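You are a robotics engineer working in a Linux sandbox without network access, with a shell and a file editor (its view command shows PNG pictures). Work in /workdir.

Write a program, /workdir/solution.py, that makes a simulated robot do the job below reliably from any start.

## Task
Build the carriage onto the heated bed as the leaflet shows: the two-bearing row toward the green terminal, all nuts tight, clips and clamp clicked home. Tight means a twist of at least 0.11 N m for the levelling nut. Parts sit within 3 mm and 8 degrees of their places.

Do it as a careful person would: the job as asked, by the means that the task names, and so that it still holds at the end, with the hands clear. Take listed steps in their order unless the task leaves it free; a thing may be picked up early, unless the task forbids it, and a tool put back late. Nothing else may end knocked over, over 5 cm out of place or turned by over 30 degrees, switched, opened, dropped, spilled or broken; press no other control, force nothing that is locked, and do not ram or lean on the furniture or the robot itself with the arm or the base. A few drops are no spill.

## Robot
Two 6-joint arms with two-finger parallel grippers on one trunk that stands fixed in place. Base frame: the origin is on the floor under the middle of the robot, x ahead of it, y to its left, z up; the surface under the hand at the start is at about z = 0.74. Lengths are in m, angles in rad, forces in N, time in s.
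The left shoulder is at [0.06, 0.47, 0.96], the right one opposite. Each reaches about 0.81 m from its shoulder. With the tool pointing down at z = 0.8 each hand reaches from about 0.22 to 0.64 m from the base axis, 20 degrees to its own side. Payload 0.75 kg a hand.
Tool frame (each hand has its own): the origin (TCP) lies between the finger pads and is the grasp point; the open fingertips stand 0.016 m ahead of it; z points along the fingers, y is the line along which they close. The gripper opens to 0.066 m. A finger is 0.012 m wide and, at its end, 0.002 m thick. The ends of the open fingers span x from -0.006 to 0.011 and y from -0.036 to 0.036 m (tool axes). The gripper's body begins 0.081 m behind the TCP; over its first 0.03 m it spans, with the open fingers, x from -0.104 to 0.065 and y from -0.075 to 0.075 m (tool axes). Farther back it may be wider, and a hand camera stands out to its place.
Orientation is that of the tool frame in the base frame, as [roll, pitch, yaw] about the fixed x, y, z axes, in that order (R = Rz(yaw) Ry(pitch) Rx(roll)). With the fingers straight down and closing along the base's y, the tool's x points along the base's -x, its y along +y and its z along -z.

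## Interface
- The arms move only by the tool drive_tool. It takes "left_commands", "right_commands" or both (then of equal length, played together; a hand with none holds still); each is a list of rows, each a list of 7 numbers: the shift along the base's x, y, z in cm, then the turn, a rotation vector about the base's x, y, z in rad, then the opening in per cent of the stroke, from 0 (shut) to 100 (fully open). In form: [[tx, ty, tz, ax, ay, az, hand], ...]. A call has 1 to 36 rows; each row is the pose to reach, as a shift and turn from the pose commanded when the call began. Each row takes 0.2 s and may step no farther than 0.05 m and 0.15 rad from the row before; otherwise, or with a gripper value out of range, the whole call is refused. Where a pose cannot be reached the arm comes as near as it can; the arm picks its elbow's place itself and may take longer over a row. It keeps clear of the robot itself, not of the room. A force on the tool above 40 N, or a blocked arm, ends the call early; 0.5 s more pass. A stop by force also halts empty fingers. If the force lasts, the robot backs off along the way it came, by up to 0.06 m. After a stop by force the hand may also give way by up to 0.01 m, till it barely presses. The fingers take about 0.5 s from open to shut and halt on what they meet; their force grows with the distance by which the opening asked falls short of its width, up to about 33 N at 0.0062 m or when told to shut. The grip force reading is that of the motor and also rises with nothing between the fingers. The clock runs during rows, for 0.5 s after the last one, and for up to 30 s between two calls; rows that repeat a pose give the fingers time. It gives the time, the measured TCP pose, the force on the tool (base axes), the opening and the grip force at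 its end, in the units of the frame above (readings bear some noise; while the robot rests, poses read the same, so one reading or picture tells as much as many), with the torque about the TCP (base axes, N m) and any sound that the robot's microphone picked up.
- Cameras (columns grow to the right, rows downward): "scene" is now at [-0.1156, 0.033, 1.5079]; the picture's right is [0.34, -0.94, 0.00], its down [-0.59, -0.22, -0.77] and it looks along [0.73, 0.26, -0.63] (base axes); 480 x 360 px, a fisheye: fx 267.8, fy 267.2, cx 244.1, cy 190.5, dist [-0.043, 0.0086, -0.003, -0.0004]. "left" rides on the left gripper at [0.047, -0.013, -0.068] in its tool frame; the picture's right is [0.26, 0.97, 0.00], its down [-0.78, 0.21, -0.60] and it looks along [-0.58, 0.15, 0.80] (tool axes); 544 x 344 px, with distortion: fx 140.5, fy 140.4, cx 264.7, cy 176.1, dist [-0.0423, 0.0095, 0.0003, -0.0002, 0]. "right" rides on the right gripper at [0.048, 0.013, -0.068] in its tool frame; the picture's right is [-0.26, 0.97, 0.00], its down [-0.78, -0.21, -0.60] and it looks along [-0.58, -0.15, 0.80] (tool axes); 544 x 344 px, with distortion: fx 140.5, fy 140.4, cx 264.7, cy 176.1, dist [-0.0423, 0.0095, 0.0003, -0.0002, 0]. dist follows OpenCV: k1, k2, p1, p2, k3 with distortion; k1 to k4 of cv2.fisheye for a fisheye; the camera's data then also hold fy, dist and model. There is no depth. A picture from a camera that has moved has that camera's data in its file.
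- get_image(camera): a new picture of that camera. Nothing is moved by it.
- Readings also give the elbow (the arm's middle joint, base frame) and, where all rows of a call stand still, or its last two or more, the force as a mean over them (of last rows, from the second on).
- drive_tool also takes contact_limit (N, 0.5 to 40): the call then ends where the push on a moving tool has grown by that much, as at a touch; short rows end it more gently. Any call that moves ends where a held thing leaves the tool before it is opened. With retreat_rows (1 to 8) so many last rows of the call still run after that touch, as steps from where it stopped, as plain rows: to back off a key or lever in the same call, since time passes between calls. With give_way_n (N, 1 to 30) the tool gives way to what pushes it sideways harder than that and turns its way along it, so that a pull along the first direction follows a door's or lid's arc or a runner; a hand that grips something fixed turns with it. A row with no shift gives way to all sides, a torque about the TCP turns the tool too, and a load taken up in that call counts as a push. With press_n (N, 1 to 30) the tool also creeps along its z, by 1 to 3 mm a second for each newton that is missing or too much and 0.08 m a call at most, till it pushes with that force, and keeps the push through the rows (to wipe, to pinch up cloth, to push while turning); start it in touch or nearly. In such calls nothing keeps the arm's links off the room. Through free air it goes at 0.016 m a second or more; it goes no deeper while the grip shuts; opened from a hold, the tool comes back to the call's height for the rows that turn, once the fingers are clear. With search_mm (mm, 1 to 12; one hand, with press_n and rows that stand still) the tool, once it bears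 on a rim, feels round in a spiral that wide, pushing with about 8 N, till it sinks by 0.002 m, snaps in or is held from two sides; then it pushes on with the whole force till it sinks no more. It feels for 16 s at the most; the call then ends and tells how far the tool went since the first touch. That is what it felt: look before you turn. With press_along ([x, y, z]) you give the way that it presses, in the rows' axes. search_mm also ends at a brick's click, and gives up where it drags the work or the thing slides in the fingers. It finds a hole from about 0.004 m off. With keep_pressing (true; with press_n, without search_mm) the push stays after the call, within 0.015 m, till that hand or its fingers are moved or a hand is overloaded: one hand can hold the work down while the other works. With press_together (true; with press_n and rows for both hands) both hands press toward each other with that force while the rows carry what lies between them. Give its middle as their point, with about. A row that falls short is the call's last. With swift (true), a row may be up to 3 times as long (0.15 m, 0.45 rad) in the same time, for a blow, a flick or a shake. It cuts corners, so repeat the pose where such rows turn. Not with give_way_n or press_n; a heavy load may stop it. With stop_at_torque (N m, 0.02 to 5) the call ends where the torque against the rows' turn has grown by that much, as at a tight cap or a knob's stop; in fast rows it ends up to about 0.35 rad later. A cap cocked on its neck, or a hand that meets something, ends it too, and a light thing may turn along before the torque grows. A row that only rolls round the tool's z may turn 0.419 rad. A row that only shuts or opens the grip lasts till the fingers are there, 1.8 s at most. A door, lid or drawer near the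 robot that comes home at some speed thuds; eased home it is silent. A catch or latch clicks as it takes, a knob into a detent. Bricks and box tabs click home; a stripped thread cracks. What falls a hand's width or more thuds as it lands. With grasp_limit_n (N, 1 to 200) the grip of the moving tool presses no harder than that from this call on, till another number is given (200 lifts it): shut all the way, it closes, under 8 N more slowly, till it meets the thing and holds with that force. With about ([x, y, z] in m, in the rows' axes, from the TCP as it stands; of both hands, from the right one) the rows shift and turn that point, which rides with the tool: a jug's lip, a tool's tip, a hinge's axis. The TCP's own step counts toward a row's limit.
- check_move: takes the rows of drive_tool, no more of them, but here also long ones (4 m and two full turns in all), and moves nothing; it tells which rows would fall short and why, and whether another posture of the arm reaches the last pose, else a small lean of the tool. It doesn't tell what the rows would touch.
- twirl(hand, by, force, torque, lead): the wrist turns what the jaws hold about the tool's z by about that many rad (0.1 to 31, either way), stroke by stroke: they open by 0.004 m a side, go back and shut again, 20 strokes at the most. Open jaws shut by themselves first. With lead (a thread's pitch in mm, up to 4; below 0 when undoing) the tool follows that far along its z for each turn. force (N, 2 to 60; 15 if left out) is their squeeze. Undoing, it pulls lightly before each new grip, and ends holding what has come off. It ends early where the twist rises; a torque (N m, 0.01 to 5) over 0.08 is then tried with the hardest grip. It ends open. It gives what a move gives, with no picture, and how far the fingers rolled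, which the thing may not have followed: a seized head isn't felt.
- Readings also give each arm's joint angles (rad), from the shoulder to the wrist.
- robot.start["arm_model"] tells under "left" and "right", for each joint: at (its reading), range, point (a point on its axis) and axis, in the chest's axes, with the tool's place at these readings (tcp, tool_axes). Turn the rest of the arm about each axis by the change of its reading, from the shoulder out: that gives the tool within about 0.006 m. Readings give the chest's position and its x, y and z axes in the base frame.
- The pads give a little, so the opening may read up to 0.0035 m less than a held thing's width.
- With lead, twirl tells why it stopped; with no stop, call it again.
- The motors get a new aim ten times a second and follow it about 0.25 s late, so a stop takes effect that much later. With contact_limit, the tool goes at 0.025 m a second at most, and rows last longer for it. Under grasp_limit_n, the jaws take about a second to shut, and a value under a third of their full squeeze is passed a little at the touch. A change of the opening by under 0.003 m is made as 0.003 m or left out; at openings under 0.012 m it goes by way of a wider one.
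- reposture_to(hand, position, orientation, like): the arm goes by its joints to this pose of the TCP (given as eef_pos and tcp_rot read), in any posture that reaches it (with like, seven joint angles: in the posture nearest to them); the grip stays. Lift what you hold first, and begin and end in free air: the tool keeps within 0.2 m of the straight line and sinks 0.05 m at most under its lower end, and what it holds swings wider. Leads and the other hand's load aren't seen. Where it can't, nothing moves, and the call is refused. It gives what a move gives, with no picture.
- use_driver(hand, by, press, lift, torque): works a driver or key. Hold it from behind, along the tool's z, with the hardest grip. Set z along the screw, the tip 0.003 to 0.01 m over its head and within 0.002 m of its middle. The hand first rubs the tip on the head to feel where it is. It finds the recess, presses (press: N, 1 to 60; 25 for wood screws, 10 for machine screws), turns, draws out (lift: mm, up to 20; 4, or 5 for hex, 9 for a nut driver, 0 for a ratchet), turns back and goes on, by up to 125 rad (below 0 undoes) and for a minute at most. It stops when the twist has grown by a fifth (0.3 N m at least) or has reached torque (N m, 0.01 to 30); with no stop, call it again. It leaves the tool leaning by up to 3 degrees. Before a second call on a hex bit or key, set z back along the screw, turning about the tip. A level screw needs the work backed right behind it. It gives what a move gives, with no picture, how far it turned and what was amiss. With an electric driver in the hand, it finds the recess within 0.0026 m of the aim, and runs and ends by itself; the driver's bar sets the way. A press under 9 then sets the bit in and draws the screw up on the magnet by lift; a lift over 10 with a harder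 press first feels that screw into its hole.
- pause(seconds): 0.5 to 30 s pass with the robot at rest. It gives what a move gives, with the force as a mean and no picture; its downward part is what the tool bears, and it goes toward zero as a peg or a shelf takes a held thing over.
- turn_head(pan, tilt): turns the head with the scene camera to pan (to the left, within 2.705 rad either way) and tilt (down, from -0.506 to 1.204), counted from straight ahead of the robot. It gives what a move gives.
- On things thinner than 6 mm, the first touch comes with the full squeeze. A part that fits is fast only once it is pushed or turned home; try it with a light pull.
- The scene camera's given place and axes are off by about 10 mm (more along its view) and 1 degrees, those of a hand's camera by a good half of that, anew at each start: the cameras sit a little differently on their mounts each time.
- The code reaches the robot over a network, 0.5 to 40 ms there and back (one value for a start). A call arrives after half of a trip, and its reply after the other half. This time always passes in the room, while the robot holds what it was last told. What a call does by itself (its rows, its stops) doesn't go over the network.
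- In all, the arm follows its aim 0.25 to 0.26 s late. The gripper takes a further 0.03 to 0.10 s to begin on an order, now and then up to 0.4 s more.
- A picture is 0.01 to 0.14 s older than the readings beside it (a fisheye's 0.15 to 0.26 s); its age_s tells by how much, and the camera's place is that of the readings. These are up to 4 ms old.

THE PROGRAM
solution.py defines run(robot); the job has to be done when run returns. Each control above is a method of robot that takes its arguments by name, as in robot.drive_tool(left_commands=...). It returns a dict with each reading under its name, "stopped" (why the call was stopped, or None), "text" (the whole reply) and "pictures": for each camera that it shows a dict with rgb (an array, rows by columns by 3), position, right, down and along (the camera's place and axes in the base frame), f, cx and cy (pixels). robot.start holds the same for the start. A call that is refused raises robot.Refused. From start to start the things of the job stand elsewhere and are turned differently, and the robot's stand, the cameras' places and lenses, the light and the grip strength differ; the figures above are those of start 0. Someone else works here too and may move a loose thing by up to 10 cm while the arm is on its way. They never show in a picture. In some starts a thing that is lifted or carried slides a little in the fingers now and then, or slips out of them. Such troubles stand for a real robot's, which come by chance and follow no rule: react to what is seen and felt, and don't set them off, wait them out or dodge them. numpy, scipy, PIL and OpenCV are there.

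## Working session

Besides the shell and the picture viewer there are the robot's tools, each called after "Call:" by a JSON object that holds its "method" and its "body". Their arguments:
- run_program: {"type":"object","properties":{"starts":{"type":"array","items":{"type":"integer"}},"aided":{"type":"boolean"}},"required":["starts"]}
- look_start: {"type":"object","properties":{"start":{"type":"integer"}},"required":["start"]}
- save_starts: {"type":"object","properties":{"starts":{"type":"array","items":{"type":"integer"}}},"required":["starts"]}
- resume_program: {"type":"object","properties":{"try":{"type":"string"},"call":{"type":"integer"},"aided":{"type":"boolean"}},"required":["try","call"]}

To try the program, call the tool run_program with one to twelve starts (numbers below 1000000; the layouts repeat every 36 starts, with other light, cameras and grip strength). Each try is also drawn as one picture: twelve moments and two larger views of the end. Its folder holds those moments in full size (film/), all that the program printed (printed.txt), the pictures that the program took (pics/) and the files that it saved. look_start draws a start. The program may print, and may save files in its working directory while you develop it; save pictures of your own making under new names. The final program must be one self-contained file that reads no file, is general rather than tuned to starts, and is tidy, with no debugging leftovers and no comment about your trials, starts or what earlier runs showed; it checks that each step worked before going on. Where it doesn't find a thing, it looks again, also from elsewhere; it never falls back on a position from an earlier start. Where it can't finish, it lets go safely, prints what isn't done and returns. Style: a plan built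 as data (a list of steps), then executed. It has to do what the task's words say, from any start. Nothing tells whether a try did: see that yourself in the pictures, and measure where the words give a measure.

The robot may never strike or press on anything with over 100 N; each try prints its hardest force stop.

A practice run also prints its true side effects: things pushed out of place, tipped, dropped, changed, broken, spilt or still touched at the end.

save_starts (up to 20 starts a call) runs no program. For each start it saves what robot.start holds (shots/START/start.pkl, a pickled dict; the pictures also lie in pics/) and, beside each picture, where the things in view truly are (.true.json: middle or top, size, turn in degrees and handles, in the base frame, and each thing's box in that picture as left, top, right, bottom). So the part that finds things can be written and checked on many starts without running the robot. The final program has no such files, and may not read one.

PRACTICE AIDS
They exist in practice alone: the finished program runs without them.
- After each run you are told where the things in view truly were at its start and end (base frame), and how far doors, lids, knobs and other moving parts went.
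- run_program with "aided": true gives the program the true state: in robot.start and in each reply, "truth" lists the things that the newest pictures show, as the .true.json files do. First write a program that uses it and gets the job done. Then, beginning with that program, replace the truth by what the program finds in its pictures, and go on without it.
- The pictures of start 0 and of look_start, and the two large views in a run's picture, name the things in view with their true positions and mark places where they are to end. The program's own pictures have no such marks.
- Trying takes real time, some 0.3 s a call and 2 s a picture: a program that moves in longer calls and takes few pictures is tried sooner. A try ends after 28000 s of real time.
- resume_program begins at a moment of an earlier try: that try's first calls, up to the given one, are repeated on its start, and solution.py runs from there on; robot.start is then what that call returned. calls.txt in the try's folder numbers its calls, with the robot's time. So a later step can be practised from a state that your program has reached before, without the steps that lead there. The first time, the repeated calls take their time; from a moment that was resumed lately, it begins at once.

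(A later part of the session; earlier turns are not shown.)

```bash
cd /workdir; cat src/c_parts.py src/e_bench.py
```

```text
# ---------------------------------------------------------------- shapes of the small parts

def prism(section, low, high, axis=2, tone=1.0):
    """Faces (corners in mm, tone) of an anticlockwise section drawn out along an axis."""
    rings = [np.roll(np.c_[section, np.full(len(section), z)], axis + 1, 1) for z in (low, high)]
    sides = [np.array([rings[0][i - 1], rings[0][i], rings[1][i], rings[1][i - 1]]) for i in range(len(section))]
    return [(face, tone) for face in [rings[0][::-1], rings[1]] + sides]


def disc(radius, count=16, lobes=0.0):
    a = np.arange(count) * 2 * np.pi / count
    return np.c_[np.cos(a), np.sin(a)] * (radius + lobes * np.cos(12 * a))[:, None]


def rectangle(x0, x1, y0, y1):
    return np.array([[x0, y0], [x1, y0], [x1, y1], [x0, y1]], float)


def cloud(faces, step=3.0):
    """Points (m) along the faces' edges and diagonals."""
    lines = [(a, b) for face, _ in faces for i, a in enumerate(face) for b in (face[i - 1], face.mean(0))]
    points = np.concatenate([np.linspace(a, b, int(norm(b - a) / step) + 2) for a, b in lines])
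    return points[np.unique(np.round(points / step * 1.5), axis=0, return_index=True)[1]] / 1000


def redness(rgb):
    r, g, b = np.moveaxis(rgb, -1, 0)
    return r - 1.35 * g


def tealness(rgb):
    r, g, b = np.moveaxis(rgb, -1, 0)
    return np.minimum((g + b) / 2 - 1.45 * r, 4 * g - 3.6 * b)


def yellowness(rgb):
    r, g, b = np.moveaxis(rgb, -1, 0)
    return np.minimum(r, 3 * g - 2 * r) - 1.5 * b


def woodiness(rgb):
    r, g, b = np.moveaxis(rgb, -1, 0)
    return (r > 1.05 * g) & (r < 1.6 * g) & (g > 1.25 * b) & (r > 120)


def greyness(rgb):
    r, g, b = np.moveaxis(rgb, -1, 0)
    return 4 * np.minimum(b - 0.76 * g, r - 0.84 * g)


class Kind:
    """A kind of small part: its faces and colour, and the ways it can lie on the table."""

    def __init__(self, name, count, colour, faces, marks, rests):
        self.name, self.count, self.colour = name, count, colour
        self.points = cloud(faces)
        self.radius = norm(self.points).max()
        self.rests = [Pose(-(self.points @ R[2]).min() * UP, R) for R in map(rot_of, rests)]
        self.layers = np.r_[np.zeros(len(faces)), np.ones(len(marks))]
        faces, tones = zip(*(faces + marks))
        self.corners = np.concatenate(faces) / 1000
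        self.splits = np.cumsum([len(face) for face in faces])[:-1]
        self.middles = np.array([face.mean(0) for face in faces]) / 1000
        normals = np.array([np.cross(face, np.roll(face, -1, 0)).sum(0) for face in faces])
        self.normals = normals / norm(normals)[:, None]
        shades = np.eye(len(faces)) if colour is greyness else np.c_[np.ones(len(faces)), self.normals] * np.c_[list(tones)]
        self.paints = np.pad(np.c_[np.ones(len(faces)), shades], ((1, 0), (0, 0))).astype(np.float32)

    def draw(self, shot, pose, corner, size, fine=4):
        """The part in a window of a picture: per pixel its cover, then the terms of its shading."""
        rays = self.middles - pose.inv() @ shot.pose.p
        uv = np.round(((shot.project(pose @ self.corners) - corner + 0.5) * fine - 0.5) * 16).astype(np.int32)
        outlines = np.split(uv, self.splits)
        labels = np.zeros((size[1] * fine, size[0] * fine), np.uint8)
        for i in np.argsort(self.layers - norm(rays)):
            if rays[i] @ self.normals[i] < 0:
                cv2.fillPoly(labels, [outlines[i]], int(i) + 1, cv2.LINE_8, 4)
        return cv2.resize(self.paints.take(labels, 0), tuple(size), interpolation=cv2.INTER_AREA)

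    def fit(self, shots, pose, motions, stages=((2.0, 0.008), (1.2, 0.005), (0.7, 0.003), (0.7, 0.003))):
        """Move the pose until the drawn part matches the pictures; gives it and the agreement, 0 to 1."""
        x = np.zeros(len(motions))
        for blur, margin in stages:
            windows = [w for w in (Window(self, s, nudged(pose, x @ motions), blur, margin) for s in shots) if w.shown > 0.3]
            if not windows:
                return pose, 0.0

            def errors(x):
                return np.concatenate([w.errors(nudged(pose, x @ motions)) for w in windows])

            steps = 0.0005 * blur / (norm(motions[:, :3]) + self.radius * norm(motions[:, 3:]))
            J = np.stack([(errors(x + e) - errors(x - e)) / 2 for e in np.diag(steps)], 1) / steps
            change = np.linalg.solve(J.T @ J + 0.002 * np.eye(len(x)), -J.T @ errors(x) - 0.002 * x)
            x = x + np.clip(change, -4 * steps, 4 * steps)
        pose = nudged(pose, x @ motions)
        return pose, np.median([w.agreement(pose) for w in windows])


QUARTER = np.pi / 2
CLIP_SECTION = np.array([[14.5, -12], [14.5, 12], [-14.5, 12], [-14.5, -12], [-13, -12], [-11, -10], [-11, 8],
                         [11, 8], [11, -10], [13, -12]])
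SPACER = Kind("spacer", 4, redness, prism(disc(7.5), -9, 9), prism(disc(2.75, 8), -9, 9, tone=0.1)[:2],
              [(0, 0, 0), (0, QUARTER, 0)])
NUT = Kind("nut", 4, redness, prism(disc(7), -8.5, -1.5) + prism(disc(18.9, 24), -1.5, 8.5),
           prism(disc(4, 8), -8.5, 8.5, tone=0.0)[:2], [(0, 0, 0), (0, np.pi, 0)])
BEARING = Kind("bearing", 3, greyness, prism(disc(7.5), -22.5, 22.5, 0), prism(disc(6, 8), -22.5, 22.5, 0, 0.0)[:2],
               [(0, 0, 0), (0, QUARTER, 0)])
CLIP = Kind("clip", 3, tealness, prism(CLIP_SECTION, -7, 7, 0), [],
            [(0, QUARTER, 0), (0, 0, 0), (0, np.pi, 0), (QUARTER, 0, 0)])
CLAMP = Kind("clamp", 1, yellowness, prism(rectangle(-15, 15, -6, 6), -9, 9),
             prism(rectangle(-9, 9, -3.5, 3.5), -9, 0, tone=0.4)[:1] + prism(rectangle(-15, 15, -1.5, 1.5), 0, 9, tone=0.4)[1:2]
             + prism(rectangle(-1.5, 1.5, 2, 9), -15, 15, 0, 0.4)[:2],
             [(QUARTER, 0, 0), (0, 0, 0), (0, np.pi, 0), (0, QUARTER, 0)])
KINDS = [NUT, SPACER, CLIP, CLAMP, BEARING]


# ---------------------------------------------------------------- finding the small parts

def blurred(image, sigma):
    return cv2.GaussianBlur(image.astype(np.float32), (0, 0), sigma).reshape(image.shape)


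class Window:
    """The surroundings of a part in one picture, to be compared with drawings of it."""

    def __init__(self, kind, shot, pose, blur, margin):
        uv = shot.project(pose @ kind.corners)
        margin = int(margin * shot.f[0] / norm(pose.p - shot.pose.p) + 3)
        self.kind, self.shot, self.blur = kind, shot, blur
        self.corner = np.clip(np.floor(uv.min(0)) - margin, 0, shot.size - 4).astype(int)
        end = np.clip(np.ceil(uv.max(0)) + margin + 1, self.corner + 4, shot.size).astype(int)
        self.size, cut = end - self.corner, np.s_[self.corner[1]:end[1], self.corner[0]:end[0]]
        hull = cv2.convexHull(np.round(uv - self.corner).astype(np.int32))
        inner = cv2.fillConvexPoly(np.zeros(self.size[::-1], np.uint8), hull, 1)
        score = kind.colour(shot.rgb[cut])
        if kind is BEARING:
            self.image, around, seen = shot.rgb[cut], cv2.erode(1 - inner, np.ones((3, 3))), ~shot.hidden[cut]
        else:
            self.image, around = score[..., None], cv2.dilate(score, np.ones((3, 3))) < 0
            seen = ~shot.hidden[cut] | (cv2.erode(score, np.ones((3, 3))) > 12)
        weight = [blurred(around[..., None] * a, 2) + 1e-3 * blurred(around[..., None] * a, 9) for a in (self.image, 1)]
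        self.back = weight[0] / (weight[1] + 1e-9)
        self.shown = (seen * inner).sum() / max(cv2.contourArea(hull), inner.sum(), 1)
        self.used = (seen & (cv2.polylines(inner, [hull], True, 1, 2 * margin) > 0))[..., None]
        self.energy = (self.compare(self.back) ** 2).sum()
        self.scale = np.sqrt(self.energy + 20 * self.used.sum() + 1)

    def compare(self, drawn):
        return blurred((np.maximum(drawn, 0) - np.maximum(self.image, 0)) * self.used, self.blur).ravel()

    def errors(self, pose):
        drawn = blurred(self.kind.draw(self.shot, pose, self.corner, self.size), 0.7 if self.kind is BEARING else 1.0)
        behind = (1 - drawn[..., :1]) * self.back
        used = self.used[..., 0] & (drawn[..., 0] > 0.3)
        A = drawn[used, 1:].astype(float)
        shading = np.linalg.solve(A.T @ A + 0.5 * np.eye(A.shape[1]), A.T @ (self.image - behind)[used])
        return self.compare(drawn[..., 1:] @ shading + behind) / self.scale

    def agreement(self, pose):
        return (self.energy / self.scale ** 2 - (self.errors(pose) ** 2).sum()) / max(self.energy / self.scale ** 2, 0.7)


def clearest(shots, point, radius, count, farthest=0.3):
    """The nearest pictures that show a ball round the point."""
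    ball = point + radius * np.r_[np.eye(3), -np.eye(3)[:2], np.zeros((1, 3))]
    near = [s for s in shots if norm(s.pose.p - point) < farthest and s.shows(ball).all()]
    return sorted(near, key=lambda s: norm(s.pose.p - point))[:count]


def sliding(kind, pose):
    """The motions that show in a part which lies on something level."""
    spins = kind in (SPACER, NUT) and abs(pose.R[2, 2]) > 0.9 or kind is BEARING and abs(pose.R[2, 0]) > 0.9
    return leeway(0.01, 0, 0, 0 if spins else 0.3)


def best_first(fits):
    return sorted(fits, key=lambda fit: -fit[1])


def recognise(kind, shots, spot, rests):
    """The best fitting pose of a part that lies near a spot, and its fit."""
    shots = clearest(shots, spot + rests[0].p, 0.7 * kind.radius, 4)
    if not shots:
        return Pose(spot) @ rests[0], 0.0
    tried = []
    for rest in rests:
        turns = 1 if len(sliding(kind, rest)) == 2 else 16
        poses = [Pose(spot, rot_z(a)) @ rest for a in np.arange(turns) * 2 * np.pi / turns]
        windows = [Window(kind, s, poses[0], 1.5, 0.012) for s in shots]
        poses.sort(key=lambda pose: -sum(w.agreement(pose) for w in windows))
        tried += [kind.fit(shots, pose, sliding(kind, rest)) for pose in poses[:4]]
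    return max((kind.fit(shots, pose, sliding(kind, pose)) for pose, _ in best_first(tried)[:3]), key=lambda t: t[1])


class Map:
    """A grid over the table, for pictures laid flat on a level plane."""

    STEP = 0.002
    X, Y = np.meshgrid(np.arange(0.16, 0.84, STEP), np.arange(-0.56, 0.56, STEP), indexing="ij")
    XY = np.dstack([X, Y])

    @staticmethod
    def mosaic(shots, z, farthest=0.3):
        """Each cell's median colour over the pictures that show it; the mat's colour where none does."""
        points = np.dstack([Map.XY, 0 * Map.X + z])
        layers = np.full((len(shots), *points.shape), 999, np.int16)
        for shot, layer in zip(shots, layers):
            near = norm(points - shot.pose.p) < np.minimum(farthest, 2.2 * (shot.pose.p[2] - z))
            near[near] = shot.shows(points[near])
            layer[near] = shot.sample(shot.rgb, shot.project(points[near])).round()
        layers.sort(0)
        count = (layers < 999).sum(0)[None]
        middle = sum(np.take_along_axis(layers, i, 0)[0] for i in ((count - 1) // 2, count // 2)) / 2
        return np.where(count[0] > 0, middle, MAT_COLOUR).astype(np.float32), count[0, ..., 0] > 0


GRID = np.dstack([Map.XY, 0 * Map.X + TABLE])


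def at(layer, points):
    i, j = np.moveaxis(np.clip(np.round(cells(points)), 0, np.array(Map.X.shape) - 1).astype(int), -1, 0)
    return layer[i, j]


def cells(points):
    return (points[..., :2] - Map.XY[0, 0]) / Map.STEP


def find_parts(kind, shots, mosaic, floor, region, rests):
    """Poses and fits of what looks like parts of a kind in a region of the map; best first."""
    blobs = blurred(np.clip(kind.colour(mosaic), 0, 30), 0.55 * kind.radius / Map.STEP) * region
    found = []
    for _ in range(kind.count + 8):
        if blobs.max() < (12 if kind is NUT else 1.5):
            break
        spot = np.dstack([Map.XY, floor]).reshape(-1, 3)[np.argmax(blobs)]
        blobs[norm(Map.XY - spot[:2]) < 1.5 * kind.radius] = 0
        found.append(recognise(kind, shots, spot, rests))
    return best_first(found)


# ---------------------------------------------------------------- the bed, the plate and the bearings' rack

SCREWS = np.array([[-0.07, -0.07, 0], [0.07, -0.07, 0], [0.07, 0.07, 0], [-0.07, 0.07, 0]])
CRADLES = np.array([[-0.03, 0.03, 0], [0.03, 0.03, 0], [0, -0.03, 0]])
TERMINAL = rectangle(-15, 15, 70, 82)
H_OUTLINE = np.array([[57, -47.5], [57, -83], [83, -83], [83, 83], [57, 83], [57, 47.5]])
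CROSS_OUTLINE = np.array([[10, -11], [10, -4], [26, -4], [26, 4], [10, 4], [10, 11]])


def greenness(rgb):
    r, g, b = np.moveaxis(rgb, -1, 0)
    return np.minimum(g - 1.7 * b, g - 1.5 * r)


def lightness(rgb):
    return np.clip(greyness(rgb) / 20, 0, 1) * np.clip((rgb[..., 1] - 85) / 25, 0, 1)


def darkness(rgb):
    return np.clip(greyness(rgb) / 8 + 0.5, 0, 1) * np.clip((115 - rgb[..., 1]) / 25, 0, 1)


class Board:
    """A flat thing: patches (outline in mm, colour test, weight) to find it by, and edges to fit it by."""

    def __init__(self, name, top, patches, edges):
        self.name, self.top, self.patches, self.count = name, top, patches, 1
        self.edges = np.concatenate([outline(np.c_[corners, np.full(len(corners), z)] / 1000, 0.012) for corners, z in edges])

    def locate(self, mosaic, region):
        """The best matching place in a mosaic, or None."""
        tests = {test: test(mosaic).clip(0, 1).astype(np.float32) for _, test, _ in self.patches}
        best, half = (None, 0.0), 68
        for yaw in np.radians(np.arange(0, 360, 4)):
            stencils = {test: np.zeros((2 * half + 1,) * 2, np.float32) for test in tests}
            for corners, test, weight in self.patches:
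                cells = (corners @ rot_z(yaw)[:2, :2].T / 1000 / Map.STEP + half)[:, ::-1]
                cv2.fillPoly(stencils[test], [np.round(cells * 16).astype(np.int32)], weight, cv2.LINE_8, 4)
            total = sum(stencil.clip(0).sum() for stencil in stencils.values())
            fit = sum(cv2.filter2D(tests[t], -1, stencils[t], borderType=cv2.BORDER_CONSTANT) for t in tests) * region / total
            if fit.max() > best[1]:
                best = (flat(*Map.XY.reshape(-1, 2)[np.argmax(fit)], yaw, self.top), fit.max())
        return best[0]

    def marks(self, shot, pose, reach):
        """Where the picture shows the edges that face away from the camera or lie right under it."""
        ends, world = in_view(shot, pose, self.edges, 0.26, 3)
        outward = np.cross(world[:, 1] - world[:, 0], pose.R[:, 2])
        facing = ((shot.pose.p - world[:, 0]) * outward).sum(1) / norm(outward) / norm(shot.pose.p - world[:, 0])
        keep = shot.shows(world).all(1)
        ends, world, facing = ends[keep], world[keep], facing[keep]
        colours, offsets, normal = shot.profiles(np.sqrt(shot.rgb + 10), world, reach)
        offset, height, _, found = peaks(norm(gaussian_filter1d(colours, 1.5, axis=1, order=1)), offsets)
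        weight = np.minimum(height / 0.6, 1) * np.where(facing < 0.1, 1, 0.25)
        k = found & (height > 0.2)
        return Marks(shot, ends[k].mean(1), world[k].mean(1), offset[k], normal[k], weight[k])

    def shown(self, shots, pose):
        """How many pieces of its edges the pictures show, along its x and along its y."""
< truncated lines 301-429 >
...""
    heights = np.zeros(Map.X.shape, np.float32)
    for points in sorted(solids, key=lambda points: points[:, 2].max()):
        hull = cv2.convexHull(np.round(16 * cells(points)[:, ::-1]).astype(np.int32))
        cv2.fillConvexPoly(heights, hull, float(points[:, 2].max()), cv2.LINE_4, 4)
    return heights


def room_around(solids):
    """The map of the distances to the nearest solid."""
    return cv2.distanceTransform((heights_of(solids) == 0).astype(np.uint8), cv2.DIST_L2, 5) * Map.STEP


class Bench:
    """What is known of the things on the table."""

    def __init__(self, mat):
        self.mat, self.bed, self.rest, self.rack, self.plate, self.parts = mat, None, None, None, None, []
        self.clutter = np.zeros(Map.X.shape, np.float32)

    def base(self, kind):
        return self.bed if FITTINGS[kind].base is BED else self.plate.pose

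    def top_board(self):
        return (PLATE, self.plate.pose) if self.mounted(PLATE) else (BED, self.bed)

    def seat(self, kind, number):
        return self.base(kind) @ FITTINGS[kind].seats[number]

    def loose(self, kind=None):
        return [part for part in self.parts if part.seat is None and kind in (None, part.kind)]

    def mounted(self, kind=None):
        return [part for part in self.parts if part.seat is not None and kind in (None, part.kind)]

    def missing(self, kind):
        return kind.count - sum(part.kind is kind for part in self.parts)

    def empty_seats(self, kind):
        return sorted(set(range(len(FITTINGS[kind].seats))) - {part.seat for part in self.mounted(kind)})

    def shift_base(self, board, pose):
        """Note that the bed or the mounted plate, and so all that is built on it, is at this pose."""
        change = pose @ (self.bed if board is BED else self.plate.pose).inv()
        change.R = rot_z(change.yaw)
        self.bed = change @ self.bed
        for part in self.mounted():
            part.pose = change @ part.pose

    def reseat(self):
        """Note that all that is mounted sits on its seat."""
        for part in sorted(self.mounted(), key=lambda part: part.kind is not PLATE):
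            part.pose = self.seat(part.kind, part.seat).raised(-part.sunk)

    def on_mat(self, points, margin=0.0):
        return (np.abs((self.mat.inv() @ points)[..., :2] - MAT_SIZE / 2) < MAT_SIZE / 2 + margin).all(-1)

    def slabs(self, without=None):
        return [self.bed @ BED_SLAB, self.rest @ REST_SLAB, self.rack @ RACK_SLAB,
                *(self.plate.pose @ points for points in PLATE_SLABS if self.plate is not without)]

    def solids(self, without=None, beside=None):
        """All solids, apart from one part and from the small ones that are centred on a point."""
        small = [self.bed @ points for points in BED_FIXTURES]
        small += [self.plate.pose @ points for points in PLATE_FIXTURES if self.plate is not without]
        small += [part.body for part in self.parts if part not in (without, self.plate)]
        return self.slabs(without) + [points for points in small
                                      if beside is None or norm((points.mean(0) - beside)[:2]) > 0.008]

    def unclaimed(self, margin=0.005):
        """The map of the places where no known part lies."""
        return np.all([norm(Map.XY - part.pose.p[:2]) > part.kind.radius + margin
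                       for part in self.parts if part.kind in KINDS] + [Map.X > 0], 0)

    def note_clutter(self, mosaic):
        """Mark what lies beside the mat and belongs to other work."""
        odd = norm(mosaic - cv2.medianBlur(mosaic.clip(0, 255).astype(np.uint8), 41)) > 45
        odd &= ~self.on_mat(GRID, 0.035) & ~woodiness(mosaic) & self.unclaimed(0.008)
        self.clutter = (TABLE + 0.03) * cv2.morphologyEx(odd.astype(np.float32), cv2.MORPH_OPEN, np.ones((3, 3)))


class Relief:
    """Judges how tight the room is for a gripper."""

    def __init__(self, bench, solids):
        heights = heights_of(solids)
        grown = [cv2.dilate(heights, cv2.getStructuringElement(cv2.MORPH_ELLIPSE, (n, n))) for n in (3, 9)]
        self.layers, self.to_mat = np.dstack([heights, *grown, bench.clutter]), bench.mat.inv()

    def crowding(self, tool, shape):
        body = (tool @ BODY) - 0.005 * UP
        points = np.r_[tool @ shape, body]
        touching, tight, near, clutter = (at(self.layers, points) - points[:, 2:]).max(0)
        if touching > 0.002 or points[:, 2].min() < TABLE + 0.001:
            return np.inf
        x, y, z = (self.to_mat @ body).T
        beyond = np.maximum(x - MAT_SIZE[0], np.abs(y - MAT_SIZE[1] / 2) - MAT_SIZE[1] / 2 - 0.04)
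        return (np.clip(tight / 0.004, 0, 1.2) + 0.3 * np.clip(near / 0.005, 0, 1)
                + 2 * (clutter > 0) + 8 * max(0, (2.5 * beyond - z).max()))


# ---------------------------------------------------------------- planning the moves of parts

Move = namedtuple("Move", "cost arm grasp pick place")
SIGHT = np.array([-0.47, 0, 0.88])                           # from a hand's camera to what the hand holds
DETOUR = 0.9                                                 # the cost of putting a part down on the way


def options(arms, relief, kind, pose, grasps=None, mounting=False):
    """For each arm and grasp that can serve a part at this pose, the least cost and the tool's pose."""
    fitting, found = FITTINGS[kind], {}
    turned = [pose @ symmetry for symmetry in fitting.symmetries]
    for number, frame in product(range(len(fitting.grasps)) if grasps is None else grasps, turned):
        grasp = fitting.grasps[number]
        tool = frame @ grasp.tool
        if -tool.R[2, 2] < np.cos(0.87 if fitting.clicks else 0.97) or abs(tool.R[2, 1]) > 0.12:
            continue
        slant = (2 if kind is PLATE else 0.5) * (1 - tool.R[2, 2] ** 2) + 0.6 * mounting * (1 - (tool.R[2] @ SIGHT) ** 2)
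        costs = {arm: arm.strain(tool) + slant for arm in arms}
        costs = {arm: cost for arm, cost in costs.items() if cost < found.get((arm, number), [np.inf])[0]}
        crowding = relief.crowding(tool, grasp.narrow if mounting else grasp.wide) if costs else np.inf
        for arm, cost in costs.items():
            if cost + crowding < found.get((arm, number), [np.inf])[0]:
                found[arm, number] = (cost + crowding, tool)
    return found


def ways_to_take(arms, bench, part):
    return options(arms, Relief(bench, bench.solids(None, part.pose.p)), part.kind, part.pose)


def ways_to_mount(arms, bench, kind, pose):
    return options(arms, Relief(bench, bench.solids(None, pose.p)), kind, pose, FITTINGS[kind].mounting, True)


def cheapest(kind, picks, places):
    moves = [Move(picks[key][0] + places[key][0], key[0], FITTINGS[kind].grasps[key[1]], picks[key][1], places[key][1])
             for key in picks if key in places]
    return min(moves, key=lambda move: move.cost, default=Move(np.inf, None, None, None, None))


def free_spots(bench, part, keep_free, count=6):
    """Places on the mat with room around them, spread out, the handier ones first."""
    room = room_around(bench.solids(part) + keep_free)
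    points = GRID[::5, ::5].reshape(-1, 3)
    points = points[bench.on_mat(points, -0.03) & (at(room, points) > part.kind.radius + 0.012)]
    reach = np.min([norm((points - shoulder)[:, :2]) for shoulder in SHOULDER.values()], 0)
    costs = (norm((points - part.pose.p)[:, :2]) + np.abs(points[:, 1]) + 4 * np.maximum(0, np.abs(reach - 0.45) - 0.08)
             + 15 * np.maximum(0, part.kind.radius + 0.04 - at(room, points)))
    spots = []
    for point in points[np.argsort(costs)]:
        if len(spots) < count and all(norm(point - spot) > 0.06 for spot in spots):
            spots.append(point)
    return spots


def plan_set_down(arms, bench, part, picks, places=None, keep_free=()):
    """The best move to a free spot; given places, to one from where the part gets to these in one or two moves."""
    kind, relief = part.kind, Relief(bench, bench.solids(part))
    spots = [bench.rest.p] if kind is PLATE else free_spots(bench, part, list(keep_free))
    best, further = Move(np.inf, None, None, None, None), dict(places or {})
    for rest in kind.rests[1::-1] if places and FITTINGS[kind].clicks else kind.rests[:1]:
        places = dict(further)
        count = 1 if len(sliding(kind, rest)) == 2 else 4 if kind is PLATE else 12
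        for (rank, spot), turn in product(enumerate(spots), turns(UP, count)):
            pose = Pose(spot, turn.R @ (bench.rest.R if kind is PLATE else np.eye(3))) @ rest
            there = options(arms, relief, kind, pose)
            move = cheapest(kind, picks, there)
            extra = DETOUR + 0.04 * rank + (min(cheapest(kind, there, places).cost, 5) if places else 0)
            best = move._replace(cost=move.cost + extra) if move.cost + extra < best.cost else best
            for key, (cost, tool) in there.items():
                if cost + extra < further.get(key, [np.inf])[0]:
                    further[key] = (cost + extra, tool)
    return best


def plan_mounting(arms, bench, kind):
    """The next part of a kind, its move, and the seat that this leads to (None if it is only set down anew)."""
    parts, seats = bench.loose(kind), bench.empty_seats(kind)
    if not parts:
        raise Trouble(f"no {kind.name} is in sight")
    picks = [ways_to_take(arms, bench, part) for part in parts]
    places = [ways_to_mount(arms, bench, kind, bench.seat(kind, seat)) for seat in seats]
    moves = [[cheapest(kind, a, b) for b in places] for a in picks]
    costs = np.array([[min(move.cost, 4) if a else 9 for move in row] for row, a in zip(moves, picks)])
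    i, k = min(zip(*linear_sum_assignment(costs)), key=lambda pair: costs[pair])
    move, seat = moves[i][k], seats[k]
    if move.cost > DETOUR + 0.6 and picks[i] and places[k]:
        detour = plan_set_down(arms, bench, parts[i], picks[i], places[k])
        move, seat = (detour, None) if detour.cost + 0.3 * parts[i].moves < move.cost else (move, seat)
    if move.arm is None:
        raise Trouble(f"no way was found to move a {kind.name}")
    return parts[i], move, seat


# ---------------------------------------------------------------- planning where the bed is worked on

UPRIGHT_REACH = 0.59                                         # from a shoulder, with the fingers straight down
BED_RIM = outline(BED_SLAB, 0.01)[:, 0]
SCREW_GRASPS = (pinches(ALONG_Y, 0.004, 0.031, [0.4, 0.6, 0.8], down_to(0.006))
                + pinches(rot_z(np.pi), 0.004, 0.031, [-0.25, -0.45, -0.65], down_to(0.006)))
NUT_GRASPS = pinches(ALONG_Y, 0.039, 0.037, [0.2, 0.4, 0.6, 0.8], down_to(0.004))
Haul = namedtuple("Haul", "path grasps tools")


def screw_reach(bed):
    return np.min([norm((bed @ SCREWS - shoulder)[:, :2]) for shoulder in SHOULDER.values()], 0)


def reserved(path):
    """What the bed sweeps on its path, and some room for the hands around its end."""
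    return [pose @ BED_SLAB for pose in path] + [path[-1] @ slab(-98, 98, -98, 98)]


def in_the_way(bench, path):
    room = room_around(reserved(path))
    return [part for part in bench.loose() if part.kind not in (PLATE, BEARING)
            and at(room, part.body).min() < 0.01]


def screw_grips(arm, relief, points, grasps):
    """The costs, the grasps and the tool's poses for leading a screw's top along points."""
    grips = []
    for grasp, aside in product(grasps, (0.3, -0.3, 0.7, -0.7)):
        tools = [flat(*point[:2], arm.outward(points.mean(0)) + aside, point[2]) @ grasp.tool for point in points]
        grips.append((max(arm.strain(tool) + relief.crowding(tool, grasp.wide) for tool in tools[::4]), grasp, tools))
    return [grip for grip in grips if grip[0] < np.inf]


def gap_between(a, b):
    return cKDTree(a @ BODY).query(b @ BODY)[0].min()


def plan_haul(arms, bench):
    """A path for the bed to where every nut can be turned from above, with a screw for each hand to lead it by."""
    bed, tall = bench.bed, np.concatenate(BED_FIXTURES)
    low_room = room_around([bench.rest @ REST_SLAB, bench.rack @ RACK_SLAB])
    hand_room = room_around([bench.rack @ slab(-40, 40, -20, 20)])
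    high_room = room_around([bench.plate.pose @ points for points in PLATE_SLABS if bench.plate.seat is None])
    loose = np.array([part.pose.p for part in bench.loose() if part.kind not in (PLATE, BEARING)]).reshape(-1, 3)
    square, hauls = bed.yaw - wrap(bed.yaw, QUARTER), []
    for x, y, turn in product(np.arange(0.33, 0.47, 0.01), np.arange(-0.14, 0.15, 0.01), np.arange(-0.6, 0.65, 0.1)):
        goal = flat(x, y, square + turn, bed.p[2])
        reach, overhang = screw_reach(goal).max(), -0.02 - (bench.mat.inv() @ (goal @ BED_SLAB))[:, 0].min()
        if reach > UPRIGHT_REACH or overhang > 0.045:
            continue
        for bend in (1, 0.6, 1.7, 0.35, 3):
            shares = np.linspace(0, 1, 13)
            path = [flat(*(bed.p + (goal.p - bed.p) * [s ** max(1, bend), s ** max(1, 1 / bend), 0])[:2], bed.yaw + s * wrap(goal.yaw - bed.yaw), bed.p[2])
                    for s in shares]
            gaps = np.array([min(at(low_room, pose @ BED_RIM).min(), at(high_room, pose @ tall).min()) for pose in path])
            if (gaps >= np.minimum(0.008, gaps[0] - 0.002 + 0.01 * shares)).all():
                crowd = (np.min([np.abs(pose.inv() @ loose)[:, :2].max(1) for pose in path], 0) < 0.115).sum()
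                hauls.append((2 * norm(goal.p - bed.p) + 0.5 * abs(wrap(goal.yaw - bed.yaw)) + 0.15 * crowd + 4 * abs(y)
                              + 25 * max(0, reach - 0.565) + 20 * max(0, overhang) + 30 * max(0, 0.02 - gaps[4:].min())
                              + 80 * max(0, 0.03 - at(hand_room, goal @ BED_RIM).min()), path))
                break
    relief = Relief(bench, [points for points in bench.solids() if (np.abs(bed.inv() @ points)[:, :2] > 0.093).any()])
    plate_picks = ways_to_take(arms, bench, bench.plate)
    for _, path in sorted(hauls, key=lambda haul: haul[0])[:60]:
        plate_places = options(arms, Relief(bench, []), PLATE, path[-1] @ FITTINGS[PLATE].seats[0])
        if bench.plate.seat is None and cheapest(PLATE, plate_picks, plate_places).cost > 2:
            continue
        tracks = [np.array([pose @ screw for pose in path]) for screw in SCREWS]
        grips = [[screw_grips(arm, relief, track, SCREW_GRASPS if seat in bench.empty_seats(NUT) else NUT_GRASPS)
                  for seat, track in enumerate(tracks)] for arm in arms]
        pairs = [pair for i, k in product(range(4), repeat=2) for pair in product(grips[0][i], grips[1][k])
                 if (i - k) % 2 and ((tracks[i] - tracks[k])[:, 1] * arms[0].sign).min() > 0.06]
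        for pair in sorted(pairs, key=lambda pair: pair[0][0] + pair[1][0]):
            _, grasps, tools = zip(*pair)
            if min(map(gap_between, tools[0][::4], tools[1][::4])) > 0.04:
                return Haul(path, grasps, tools)
    raise Trouble("no way was found to draw the bed nearer")
```

```bash
cd /workdir; sed -n 298,335p src/c_parts.py; sed -n 1,100p src/e_bench.py
```

```text
    def shown(self, shots, pose):
        """How many pieces of its edges the pictures show, along its x and along its y."""
        counts = np.zeros(2)
        for shot in shots:
            ends, world = in_view(shot, pose, self.edges, 0.26, 3)
            counts += (ends[:, 0, :2] != ends[:, 1, :2])[shot.shows(world).all(1)].sum(0)
        return counts

    def fit(self, shots, pose, motions, reaches=(9, 5, 3, 2)):
        """Move the pose until the edges match the pictures; gives it and the share of those in view that do."""
        def errors(x):
            return np.concatenate([m.errors(nudged(pose, x @ motions)) for m in marks])

        x = np.zeros(len(motions))
        for reach in reaches:
            marks = [self.marks(shot, nudged(pose, x @ motions), reach) for shot in shots]
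            if sum(len(m.uv) for m in marks) < 12:
                return pose, 0.0
            x = solve(errors, x, np.ones(len(x)), max(0.3, reach / 8), 4)
        found = nudged(pose, x @ motions)
        self.last = marks  #D
        return found, (np.abs(errors(x)) < 0.6).sum() / max(self.shown(shots, found).sum(), 12)


PLATE_OUTLINE = np.r_[H_OUTLINE, -H_OUTLINE]
CRADLE_OUTLINES = [np.r_[CROSS_OUTLINE, -CROSS_OUTLINE] + 1000 * c[:2] for c in CRADLES]
BED = Board("bed", TABLE + 0.003,
            [(rectangle(-96, 96, -96, 96), darkness, -1), (rectangle(-90, 90, -90, 90), darkness, 1), (TERMINAL, greenness, 10)],
            [(rectangle(-90, 90, -90, 90), 0)])
PLATE = Board("plate", TABLE + 0.0172,
              [(rectangle(-89, 89, -89, 89), lightness, -0.5), (PLATE_OUTLINE, lightness, 1)]
              + [(c, lightness, -2) for c in CRADLE_OUTLINES] + [(c, darkness, 4) for c in CRADLE_OUTLINES],
              [(PLATE_OUTLINE, 0)])
RACK = Board("rack", TABLE + 0.0045,
             [(rectangle(-68, 68, -34, 34), lightness, -1), (rectangle(-56, 56, -20, 20), lightness, 1)]
             + [(rectangle(x - 7, x + 7, -22, 22), lightness, 1) for x in (-40, 0, 40)],
             [(rectangle(-56, 56, -20, 20), 0)])
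# ---------------------------------------------------------------- how each part is held and where it belongs

LEANS = [0, 0.2, -0.2, 0.4, -0.4, 0.6, -0.6, 0.72, -0.72]
ALL_ROUND = [k * QUARTER + lean for k in range(4) for lean in LEANS]
ALONG_X, ALONG_Y, ALONG_Z = rot_z(QUARTER), np.eye(3), rot_of((QUARTER, 0, 0))
WIDE, NARROW = 0.015, 0.007                                  # the fingers' extra opening to take and to let go
Grasp = namedtuple("Grasp", "tool width opening wide narrow")


def pinches(closing, width, height, leans, depth=lambda lean: 0, aside=0):
    """Tool poses in a part's frame, the fingertips that deep beyond a point at a height on its z axis."""
    tools = [Pose((0, aside, height), closing @ rot_y(-lean) @ DOWN) @ Pose([0, 0, depth(lean)] - TIP) for lean in leans]
    opening = width + min(WIDE, 0.009 + width / 2)
    shapes = fingers(width, opening), fingers(width, width + NARROW)
    return [Grasp(tool, width, opening, *shapes) for tool in tools]


def down_to(below):
    """The depth at which a fingertip's lowest corner lies that far below the point."""
    return lambda lean: (below - 0.006 * abs(np.sin(lean))) / np.cos(lean)


def turns(axis, count, flip=None):
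    rounds = [Pose(R=rot_of(np.multiply(axis, 2 * np.pi * k / count))) for k in range(count)]
    return rounds + ([Pose(R=rot_of(np.multiply(flip, np.pi))) @ pose for pose in rounds] if flip else [])


class Fitting:
    """How a kind of part is mounted. Its seats lie on a base; one that is off catches on a rim above its seat."""

    def __init__(self, base, seats, height, rim, symmetries, grasps, regrasps=(), force=200, clicks=False):
        self.base, self.rim, self.symmetries, self.force, self.clicks = base, rim, symmetries, force, clicks
        self.levels = [*np.arange(rim - 0.012, 0.004, -0.011), -0.001] if rim > 0.006 else []
        self.seats = [Pose(seat).raised(height) for seat in seats]
        self.grasps, self.mounting = [*grasps, *regrasps], range(len(grasps))


MIDDLE = [np.zeros(3)]
NUT_TRAVEL, NUT_PITCH = 0.0048, 0.0007
FITTINGS = {
    SPACER: Fitting(BED, SCREWS, 0.009, 0.037, turns(UP, 16, (1, 0, 0)),
                    pinches(ALONG_Y, 0.015, 0, LEANS + [0.85], down_to(0.0055)),
                    pinches(ALONG_X, 0.015, 0.002, [0.95], down_to(0.0055), aside=-0.003)),
    PLATE: Fitting(BED, MIDDLE, 0.022, 0.018, [Pose()],
                   [grasp for closing in (ALONG_Y, rot_z(np.pi))
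                    for grasp in pinches(closing, 0.004, 0.003, np.arange(-0.6, 0.65, 0.1), down_to(0.002))]),
    NUT: Fitting(BED, SCREWS, 0.036, 0.0095, turns(UP, 16),
                 pinches(ALONG_Y, 0.039, 0.0035, LEANS + [0.85], down_to(0.006)),
                 pinches(ALONG_X, 0.037, 0.0035, [0.95], down_to(0.006), aside=-0.009)),
    BEARING: Fitting(PLATE, CRADLES, 0.0115, 0.006, turns((1, 0, 0), 32, (0, 0, 1)),
                     pinches(ALONG_X, 0.045, 0, [0], lambda lean: -0.001), force=20),
    CLIP: Fitting(PLATE, CRADLES, 0.012, 0.009, turns(UP, 2), pinches(ALONG_Y, 0.029, 0.003, ALL_ROUND),
                  pinches(ALONG_X, 0.014, 0.007, ALL_ROUND) + pinches(ALONG_Z, 0.024, 0, ALL_ROUND, aside=0.0125)
                  + pinches(ALONG_Z.T, 0.024, 0, ALL_ROUND, aside=0.0125), clicks=True),
    CLAMP: Fitting(PLATE, MIDDLE, 0.009, 0.006, turns(UP, 2), pinches(ALONG_X, 0.030, 0.002, ALL_ROUND),
                   pinches(ALONG_Y, 0.012, 0.002, ALL_ROUND) + pinches(ALONG_Z, 0.018, 0, ALL_ROUND)
                   + pinches(ALONG_Z.T, 0.018, 0, ALL_ROUND), clicks=True)}


# ---------------------------------------------------------------- what stands on the table

def slab(x0, x1, y0, y1, z=0):
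    return np.c_[rectangle(x0, x1, y0, y1), np.full(4, z)] / 1000


BED_SLAB, REST_SLAB, RACK_SLAB = slab(-90, 90, -90, 90, 1), slab(-50, 50, -50, 50, -3), slab(-56, 56, -20, 20)
PLATE_SLABS = [slab(-57, 57, -47.5, 47.5), slab(57, 83, -83, 83), slab(-83, -57, -83, 83)]
BED_FIXTURES = [slab(-15, 15, 70, 82, 11)] + [slab(-2, 2, -2, 2, 37) + screw for screw in SCREWS]
PLATE_FIXTURES = [slab(-7, 7, -2, 2, 6)] + [cradle + block for cradle in CRADLES
                                            for block in (slab(-26, 26, -4, 4, 9), slab(-10, 10, -14, 14, 9), slab(-10, 10, -10, 10, 13))]
RACK_SEATS = [flat(x, 0, QUARTER, 0.0075) for x in (-0.04, 0, 0.04)]
PLATE.points, PLATE.radius, PLATE.rests = np.concatenate(PLATE_SLABS) - 0.003 * UP, 0.118, [Pose()]


class Part:
    """A part of the carriage; `seat` is the number of the seat that it is mounted on."""

    def __init__(self, kind, pose, seat=None):
        self.kind, self.pose, self.seat = kind, pose, seat
        self.moves, self.inspected = 0, False
        self.turned, self.stiff, self.tight = 0.0, False, False

    @property
    def body(self):
        return self.pose @ self.kind.points

    @property
    def sunk(self):
        """How far a nut has gone down its screw."""
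        return min(NUT_TRAVEL, self.turned * NUT_PITCH / (2 * np.pi))


def heights_of(solids):
    """The map of the tops of convex solids, each given by points."""
    heights = np.zeros(Map.X.shape, np.float32)
    for points in sorted(solids, key=lambda points: points[:, 2].max()):
        hull = cv2.convexHull(np.round(16 * cells(points)[:, ::-1]).astype(np.int32))
        cv2.fillConvexPoly(heights, hull, float(points[:, 2].max()), cv2.LINE_4, 4)
    return heights
```

```bash
cd /workdir; cat src/d_arm.py
```

```text
# ---------------------------------------------------------------- moving an arm

STROKE = 0.066
TRAVEL = TABLE + 0.095                                       # the tool's height on its way over the table
PLAY = np.array([3.5, 12.0, 8.0, 2.0, 3.0, 5.5]) * 1e-3      # half of each joint's dead band
STIFFNESS = np.array([43, 125, 110, 78, 37, 10.4])
ROLL = np.eye(6)[5]
TIP = np.array([0.003, 0, 0.016])
FINGER = np.array([[16, -3, 9, 2], [0, -11, 11, 8], [-20, -18, 15, 16.5], [-48, -26, 26, 25], [-76, -28, 28, 30]])
BODY = np.concatenate([cloud(prism(rectangle(*block[:4]), *block[4:]), 12) for block in (
    (-28, 28, -75, 75, -110, -76), (20, 62, -25, 25, -110, -70),
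    (-120, -20, -46, 46, -140, -94), (-40, 40, -40, 40, -240, -110))])
MOTOR = np.array(list(product((-0.12,), (-0.046, 0.046), (-0.14, -0.094))))
DECK = 0.135                                                 # the robot's own body keeps the hand this far ahead


def finger(opening, sign):
    """Points on a finger in the tool's frame; FINGER holds z, least x, greatest x and thickness in mm."""
    z = np.arange(16, -77, -4.0)
    x0, x1, thick = (np.interp(-z, -FINGER[:, 0], FINGER[:, i]) for i in (1, 2, 3))
    return np.concatenate([np.c_[x0 + a * (x1 - x0), sign * (500 * opening + b * thick), z]
                           for a in (0, 0.25, 0.5, 0.75, 1) for b in (0, 1)]) / 1000


def fingers(*openings):
    return np.concatenate([finger(opening, sign) for opening in openings for sign in (-1, 1)])


class Trouble(Exception):
    """A step did not work out."""


def jacobian(side, q):
    here = forward(side, q).p
    return np.array([forward(side, q + 1e-6 * e).p - here for e in np.eye(6)]).T / 1e-6


def sag(q):
    """How far its own weight pulls each joint off its aim."""
    fore = rot_y(q[1] + q[2])
    wrist = fore @ rot_z(q[3])
    hand = wrist @ rot_y(q[4]) @ rot_z(q[5])
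    along, across = np.cross(UP, hand[:, 2]), np.cross(UP, hand[:, 0])
    return 1e-3 * np.array([0, 27.1 * np.sin(q[1] + 0.196) + 4.0 * fore[0, 2], 9.4 * fore[0, 2] + 1.5 * along[1],
                            (6.4 * along + 2.1 * across) @ fore[:, 2], (4.4 * along + 1.5 * across) @ wrist[:, 1],
                            -16.5 * across @ hand[:, 2]])


def margin_of(q):
    """How far the joints stay from their limits and the wrist from lying straight; negative if out of reach."""
    if q is None:
        return -1.0
    return min((np.minimum(q - JOINT_LOW, JOINT_HIGH - q) * [1, 2.5, 1, 1, 1, 1]).min(), q[4] - 0.25)


def drive(robot, aims, **options):
    """Send joint aims, a list for each arm, as the rows of one call."""
    reply = robot.drive_tool(**{arm.side + "_commands": arm.rows(aims[arm]) for arm in aims}, **options)
    for arm in aims:
        arm.take(reply)
        arm.aim = aims[arm][-1].copy()
        if "is now the measured one" in reply["text"]:
            arm.aim, arm.play, arm.adrift = arm.joints.copy(), np.clip(sag(arm.joints), -PLAY, PLAY), True
    if reply["stopped"] or reply.get("heard"): say("   !", robot.n, reply["stopped"], reply.get("heard"), "is now the measured one" in reply["text"])  #D
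    if reply["stopped"]:
        raise Trouble(reply["stopped"])


class Arm:
    """One arm, steered in true poses through its calibration and the sag and play of its joints."""

    def __init__(self, robot, side):
        self.robot, self.side, self.sign = robot, side, np.sign(SHOULDER[side][1])
        self.rig = Calibration(side, robot.start["pictures"][side], read_pose(robot.start, side))
        self.opening, self.play, self.bias = STROKE, np.zeros(6), np.zeros(6)
        self.load, self.hold, self.sounds, self.adrift = None, None, "", True
        self.trying, self.failed = [], []
        self.take(robot.start)
        self.aim = inverse(side, Pose(forward(side, self.joints - sag(self.joints)).p, DOWN))

    def take(self, reply):
        self.posture = list(reply[self.side + "_joint angles"])
        q = inverse(self.side, read_pose(reply, self.side))
        if q is None:
            mirror = -self.sign
            q = np.array(self.posture)[[0, 1, 3, 4, 5, 6]] * [mirror, 1, 1, mirror, 1, mirror]
        self.joints, self.width = q, reply[self.side + "_width"]
        self.force = np.array(reply[self.side + "_ft_force"])
        self.twist = -np.dot(reply[self.side + "_ft_torque"], self.pose.R[:, 2])
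        self.sounds += str(reply.get("heard") or "")

    @property
    def pose(self):
        return self.rig.tool(self.joints)

    def outward(self, point):
        d = point - SHOULDER[self.side]
        return np.arctan2(d[1], d[0])

    def slack(self, pose):
        return margin_of(self.rig.joints_for(pose))

    def strain(self, pose):
        """How awkward it is to come down from the travel height to this pose."""
        q = self.rig.joints_for(pose)
        slack = margin_of(q) if margin_of(q) < 0.06 else min(margin_of(q), self.slack(above(pose)))
        room = min((pose @ MOTOR)[:, 0].min(), (pose @ [0, 0, -HAND])[0] - 0.09) - DECK
        if slack < 0.06 or room < 0:
            return np.inf
        failures = sum(norm(pose.p - bad.p) < 0.015 and np.abs(pose.R - bad.R).max() < 0.3 for bad in self.failed)
        return 4 * max(0, 0.4 - slack) ** 2 + 0.08 * q[3] ** 2 + 15 * max(0, 0.025 - room) + 0.4 * failures

    def joints_for(self, pose):
        q = self.rig.joints_for(pose)
        if q is None:
            raise Trouble("a pose is out of reach")
        return q

    def rows(self, aims):
        start, poses = forward(self.side, self.aim), [forward(self.side, q) for q in aims]
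        return [[*(100 * (pose.p - start.p)), *vector_of(pose.R @ start.R.T).round(7),
                 100 * min(1.0, self.opening / STROKE)] for pose in poses]

    def drive(self, aims, **options):
        drive(self.robot, {self: aims}, **options)

    def anchor(self):
        """Rows count from the pose last commanded, which a stop leaves unknown: command one outright."""
        pose = forward(self.side, self.aim)
        angles = Rotation.from_matrix(pose.R).as_euler("xyz")
        self.take(self.robot.reposture_to(hand=self.side, position=pose.p.tolist(), orientation=angles.tolist(),
                                          like=self.posture))
        self.adrift = False

    def route(self, start, goal, step):
        """Joint values along a straight line with an even turn and lean; failing that, by the joints, kept aloft."""
        first, last = self.rig.joints_for(start), self.joints_for(goal)
        first = self.joints if first is None else first
        a, b = (Rotation.from_matrix(pose.R @ DOWN).as_euler("ZYX") for pose in (start, goal))
        short = wrap(b[0] - a[0])
        for turn in (short, short - np.sign(short) * 2 * np.pi):
            change = np.r_[turn, (b - a)[1:]]
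            count = int(max(1, np.ceil(norm(goal.p - start.p) / step), np.ceil(norm(change) / 0.11)))
            path = [self.rig.joints_for(Pose(start.p + s * (goal.p - start.p),
                                             Rotation.from_euler("ZYX", a + s * change).as_matrix() @ DOWN))
                    for s in np.arange(1, count + 1) / count]
            least = min(0.02, margin_of(first), margin_of(last)) - 0.001
            if all(margin_of(q) > least for q in path) and np.abs(np.diff([first] + path, axis=0)).max() < 0.7:
                return path
        shape = np.r_[BODY, fingers(self.opening), self.hold @ self.load.kind.points if self.load else BODY]
        floor = min((pose @ shape)[:, 2].min() for pose in (start, goal))
        path = list(np.linspace(first, last, int(np.abs(last - first).sum() / 0.11) + 2)[1:])
        for i, pose in enumerate(map(self.rig.tool, path[:-1])):
            lifted = self.rig.joints_for(pose.raised(max(0, floor - (pose @ shape)[:, 2].min())))
            path[i] = lifted if margin_of(lifted) > 0 and np.abs(lifted - path[i]).max() < 0.7 else path[i]
        say("   joint route", self.side, first, last)  #D
        return path

    def aims(self, path):
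        """The aims that lead along joint values, taking up each joint's play where it turns back."""
        here, aims = self.aim + sag(self.aim) - self.play, [self.aim]
        for q in path:
            self.play, here = np.clip(self.play + 6 * (q - here), -PLAY, PLAY), q
            aim = q - sag(q) + self.play
            a, b = forward(self.side, aims[-1]), forward(self.side, aim)
            rows = int(max(norm(b.p - a.p) / 0.04, norm(vector_of(b.R @ a.R.T)) / 0.135)) + 1
            aims += list(np.linspace(aims[-1], aim, rows + 1)[1:])
        return aims[1:]

    def follow(self, path, rest=0):
        aims = self.aims(path)
        aims += aims[-1:] * rest
        for i in range(0, len(aims), 36):
            self.drive(aims[i:i + 36])

    def move(self, *goals, step=0.03, rest=0):
        """Through free air along straight lines."""
        path, start = [], self.pose
        for goal in goals:
            if norm(goal.p - start.p) + norm(vector_of(goal.R @ start.R.T)) > 1e-4:
                path, start = path + self.route(start, goal, step), goal
        self.follow(path or [self.joints], rest)

    def travel(self, goal, **options):
        """Up to the travel height, across, and down."""
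        here = above(self.pose)
        self.move(here if self.slack(here) > -0.05 else here.shifted(-0.02 * heading(self.outward(here.p))),
                  above(goal), goal, **options)

    def dip(self, goal, run_up=0.008):
        """Come down on the goal, each joint from the same side every time."""
        heights = np.r_[run_up + 0.006, np.linspace(run_up, 0, int(np.ceil(run_up / 0.006)) + 1)]
        path = [self.joints_for(goal.raised(h)) + self.bias for h in heights]
        path[0] = path[0] - [0.008, 0, 0.01 * np.sign(path[-1][2] - path[-2][2]), 0.006, 0, 0.01]
        here, over = self.pose, self.rig.tool(path[0])
        rise = [self.joints_for(here.raised(over.p[2] - here.p[2]))] if here.p[2] < over.p[2] - 0.003 else []
        self.follow(rise + self.route(self.rig.tool(rise[0]) if rise else here, over, 0.03) + path)

    def rehearse(self, goal, times=1):
        """Dip in free air to learn the bias that the next dips have to make up for."""
        self.bias = np.zeros(6)
        for i in range(times):
            self.dip(goal)
            self.bias = self.bias + np.clip(self.joints_for(goal) - self.joints, -0.04, 0.04) / (i + 1)

    def come_down(self, goal, run_up, within):
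        """Dip, and dip again until the tool is that near the goal; gives False if something is in the way."""
        unloaded, self.trying = self.force[2], [goal]
        for again in range(3):
            self.dip(goal, 0.008 if again else run_up)
            show(self, goal, "down")  #D
            miss = self.pose.p - goal.p
            if norm(miss) < within or miss[2] > 0.009 or miss[2] > 0.004 and self.force[2] > unloaded + 5:
                break
            self.bias = self.bias + 0.7 * np.clip(self.joints_for(goal) - self.joints, -0.03, 0.03)
        return miss[2] < 0.004 and norm(miss) < 0.007

    def lower(self, goal):
        """Go on from a dip in a straight line."""
        here = self.rig.tool(self.aim + sag(self.aim) - self.play - self.bias)
        self.follow([q + self.bias for q in self.route(here, goal, 0.005)])

    def press(self, force):
        """Lean down on what is touched by about that much more."""
        harder = jacobian(self.side, self.joints).T @ (-0.6 * force * UP) / STIFFNESS
        self.drive([self.aim + harder / 2, self.aim + harder])

    def relax(self, play=0.0):
        """Aim at where the arm is, so that it no longer presses."""
        if self.adrift:
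            return
        self.play = play * self.play
        aim = self.joints - sag(self.joints) + self.play
        self.drive(list(np.linspace(self.aim, aim, int(np.abs(aim - self.aim).sum() / 0.08) + 2)[1:]))

    def roll(self, angle, **options):
        """Turn the last joint alone, to that angle."""
        by = angle - self.aim[5]
        self.drive(list(np.linspace(self.aim, self.aim + by * ROLL, int(abs(by) / 0.41) + 2)[1:]), **options)

    def grip(self, opening, force=200):
        self.opening = opening
        self.drive([self.aim], grasp_limit_n=force)
        return self.width

    def look(self, mat=None):
        picture = self.robot.get_image(camera=self.side)["pictures"][self.side]
        shot = Shot(picture, self.rig.camera(self.joints), self.joints)
        for sign in (-1, 1):
            shot.hide(self.pose @ finger(self.width, sign))
        if mat:
            shot.balance(mat)
        return shot


def above(pose):
    return pose.raised(max(0, TRAVEL - pose.p[2]))
```

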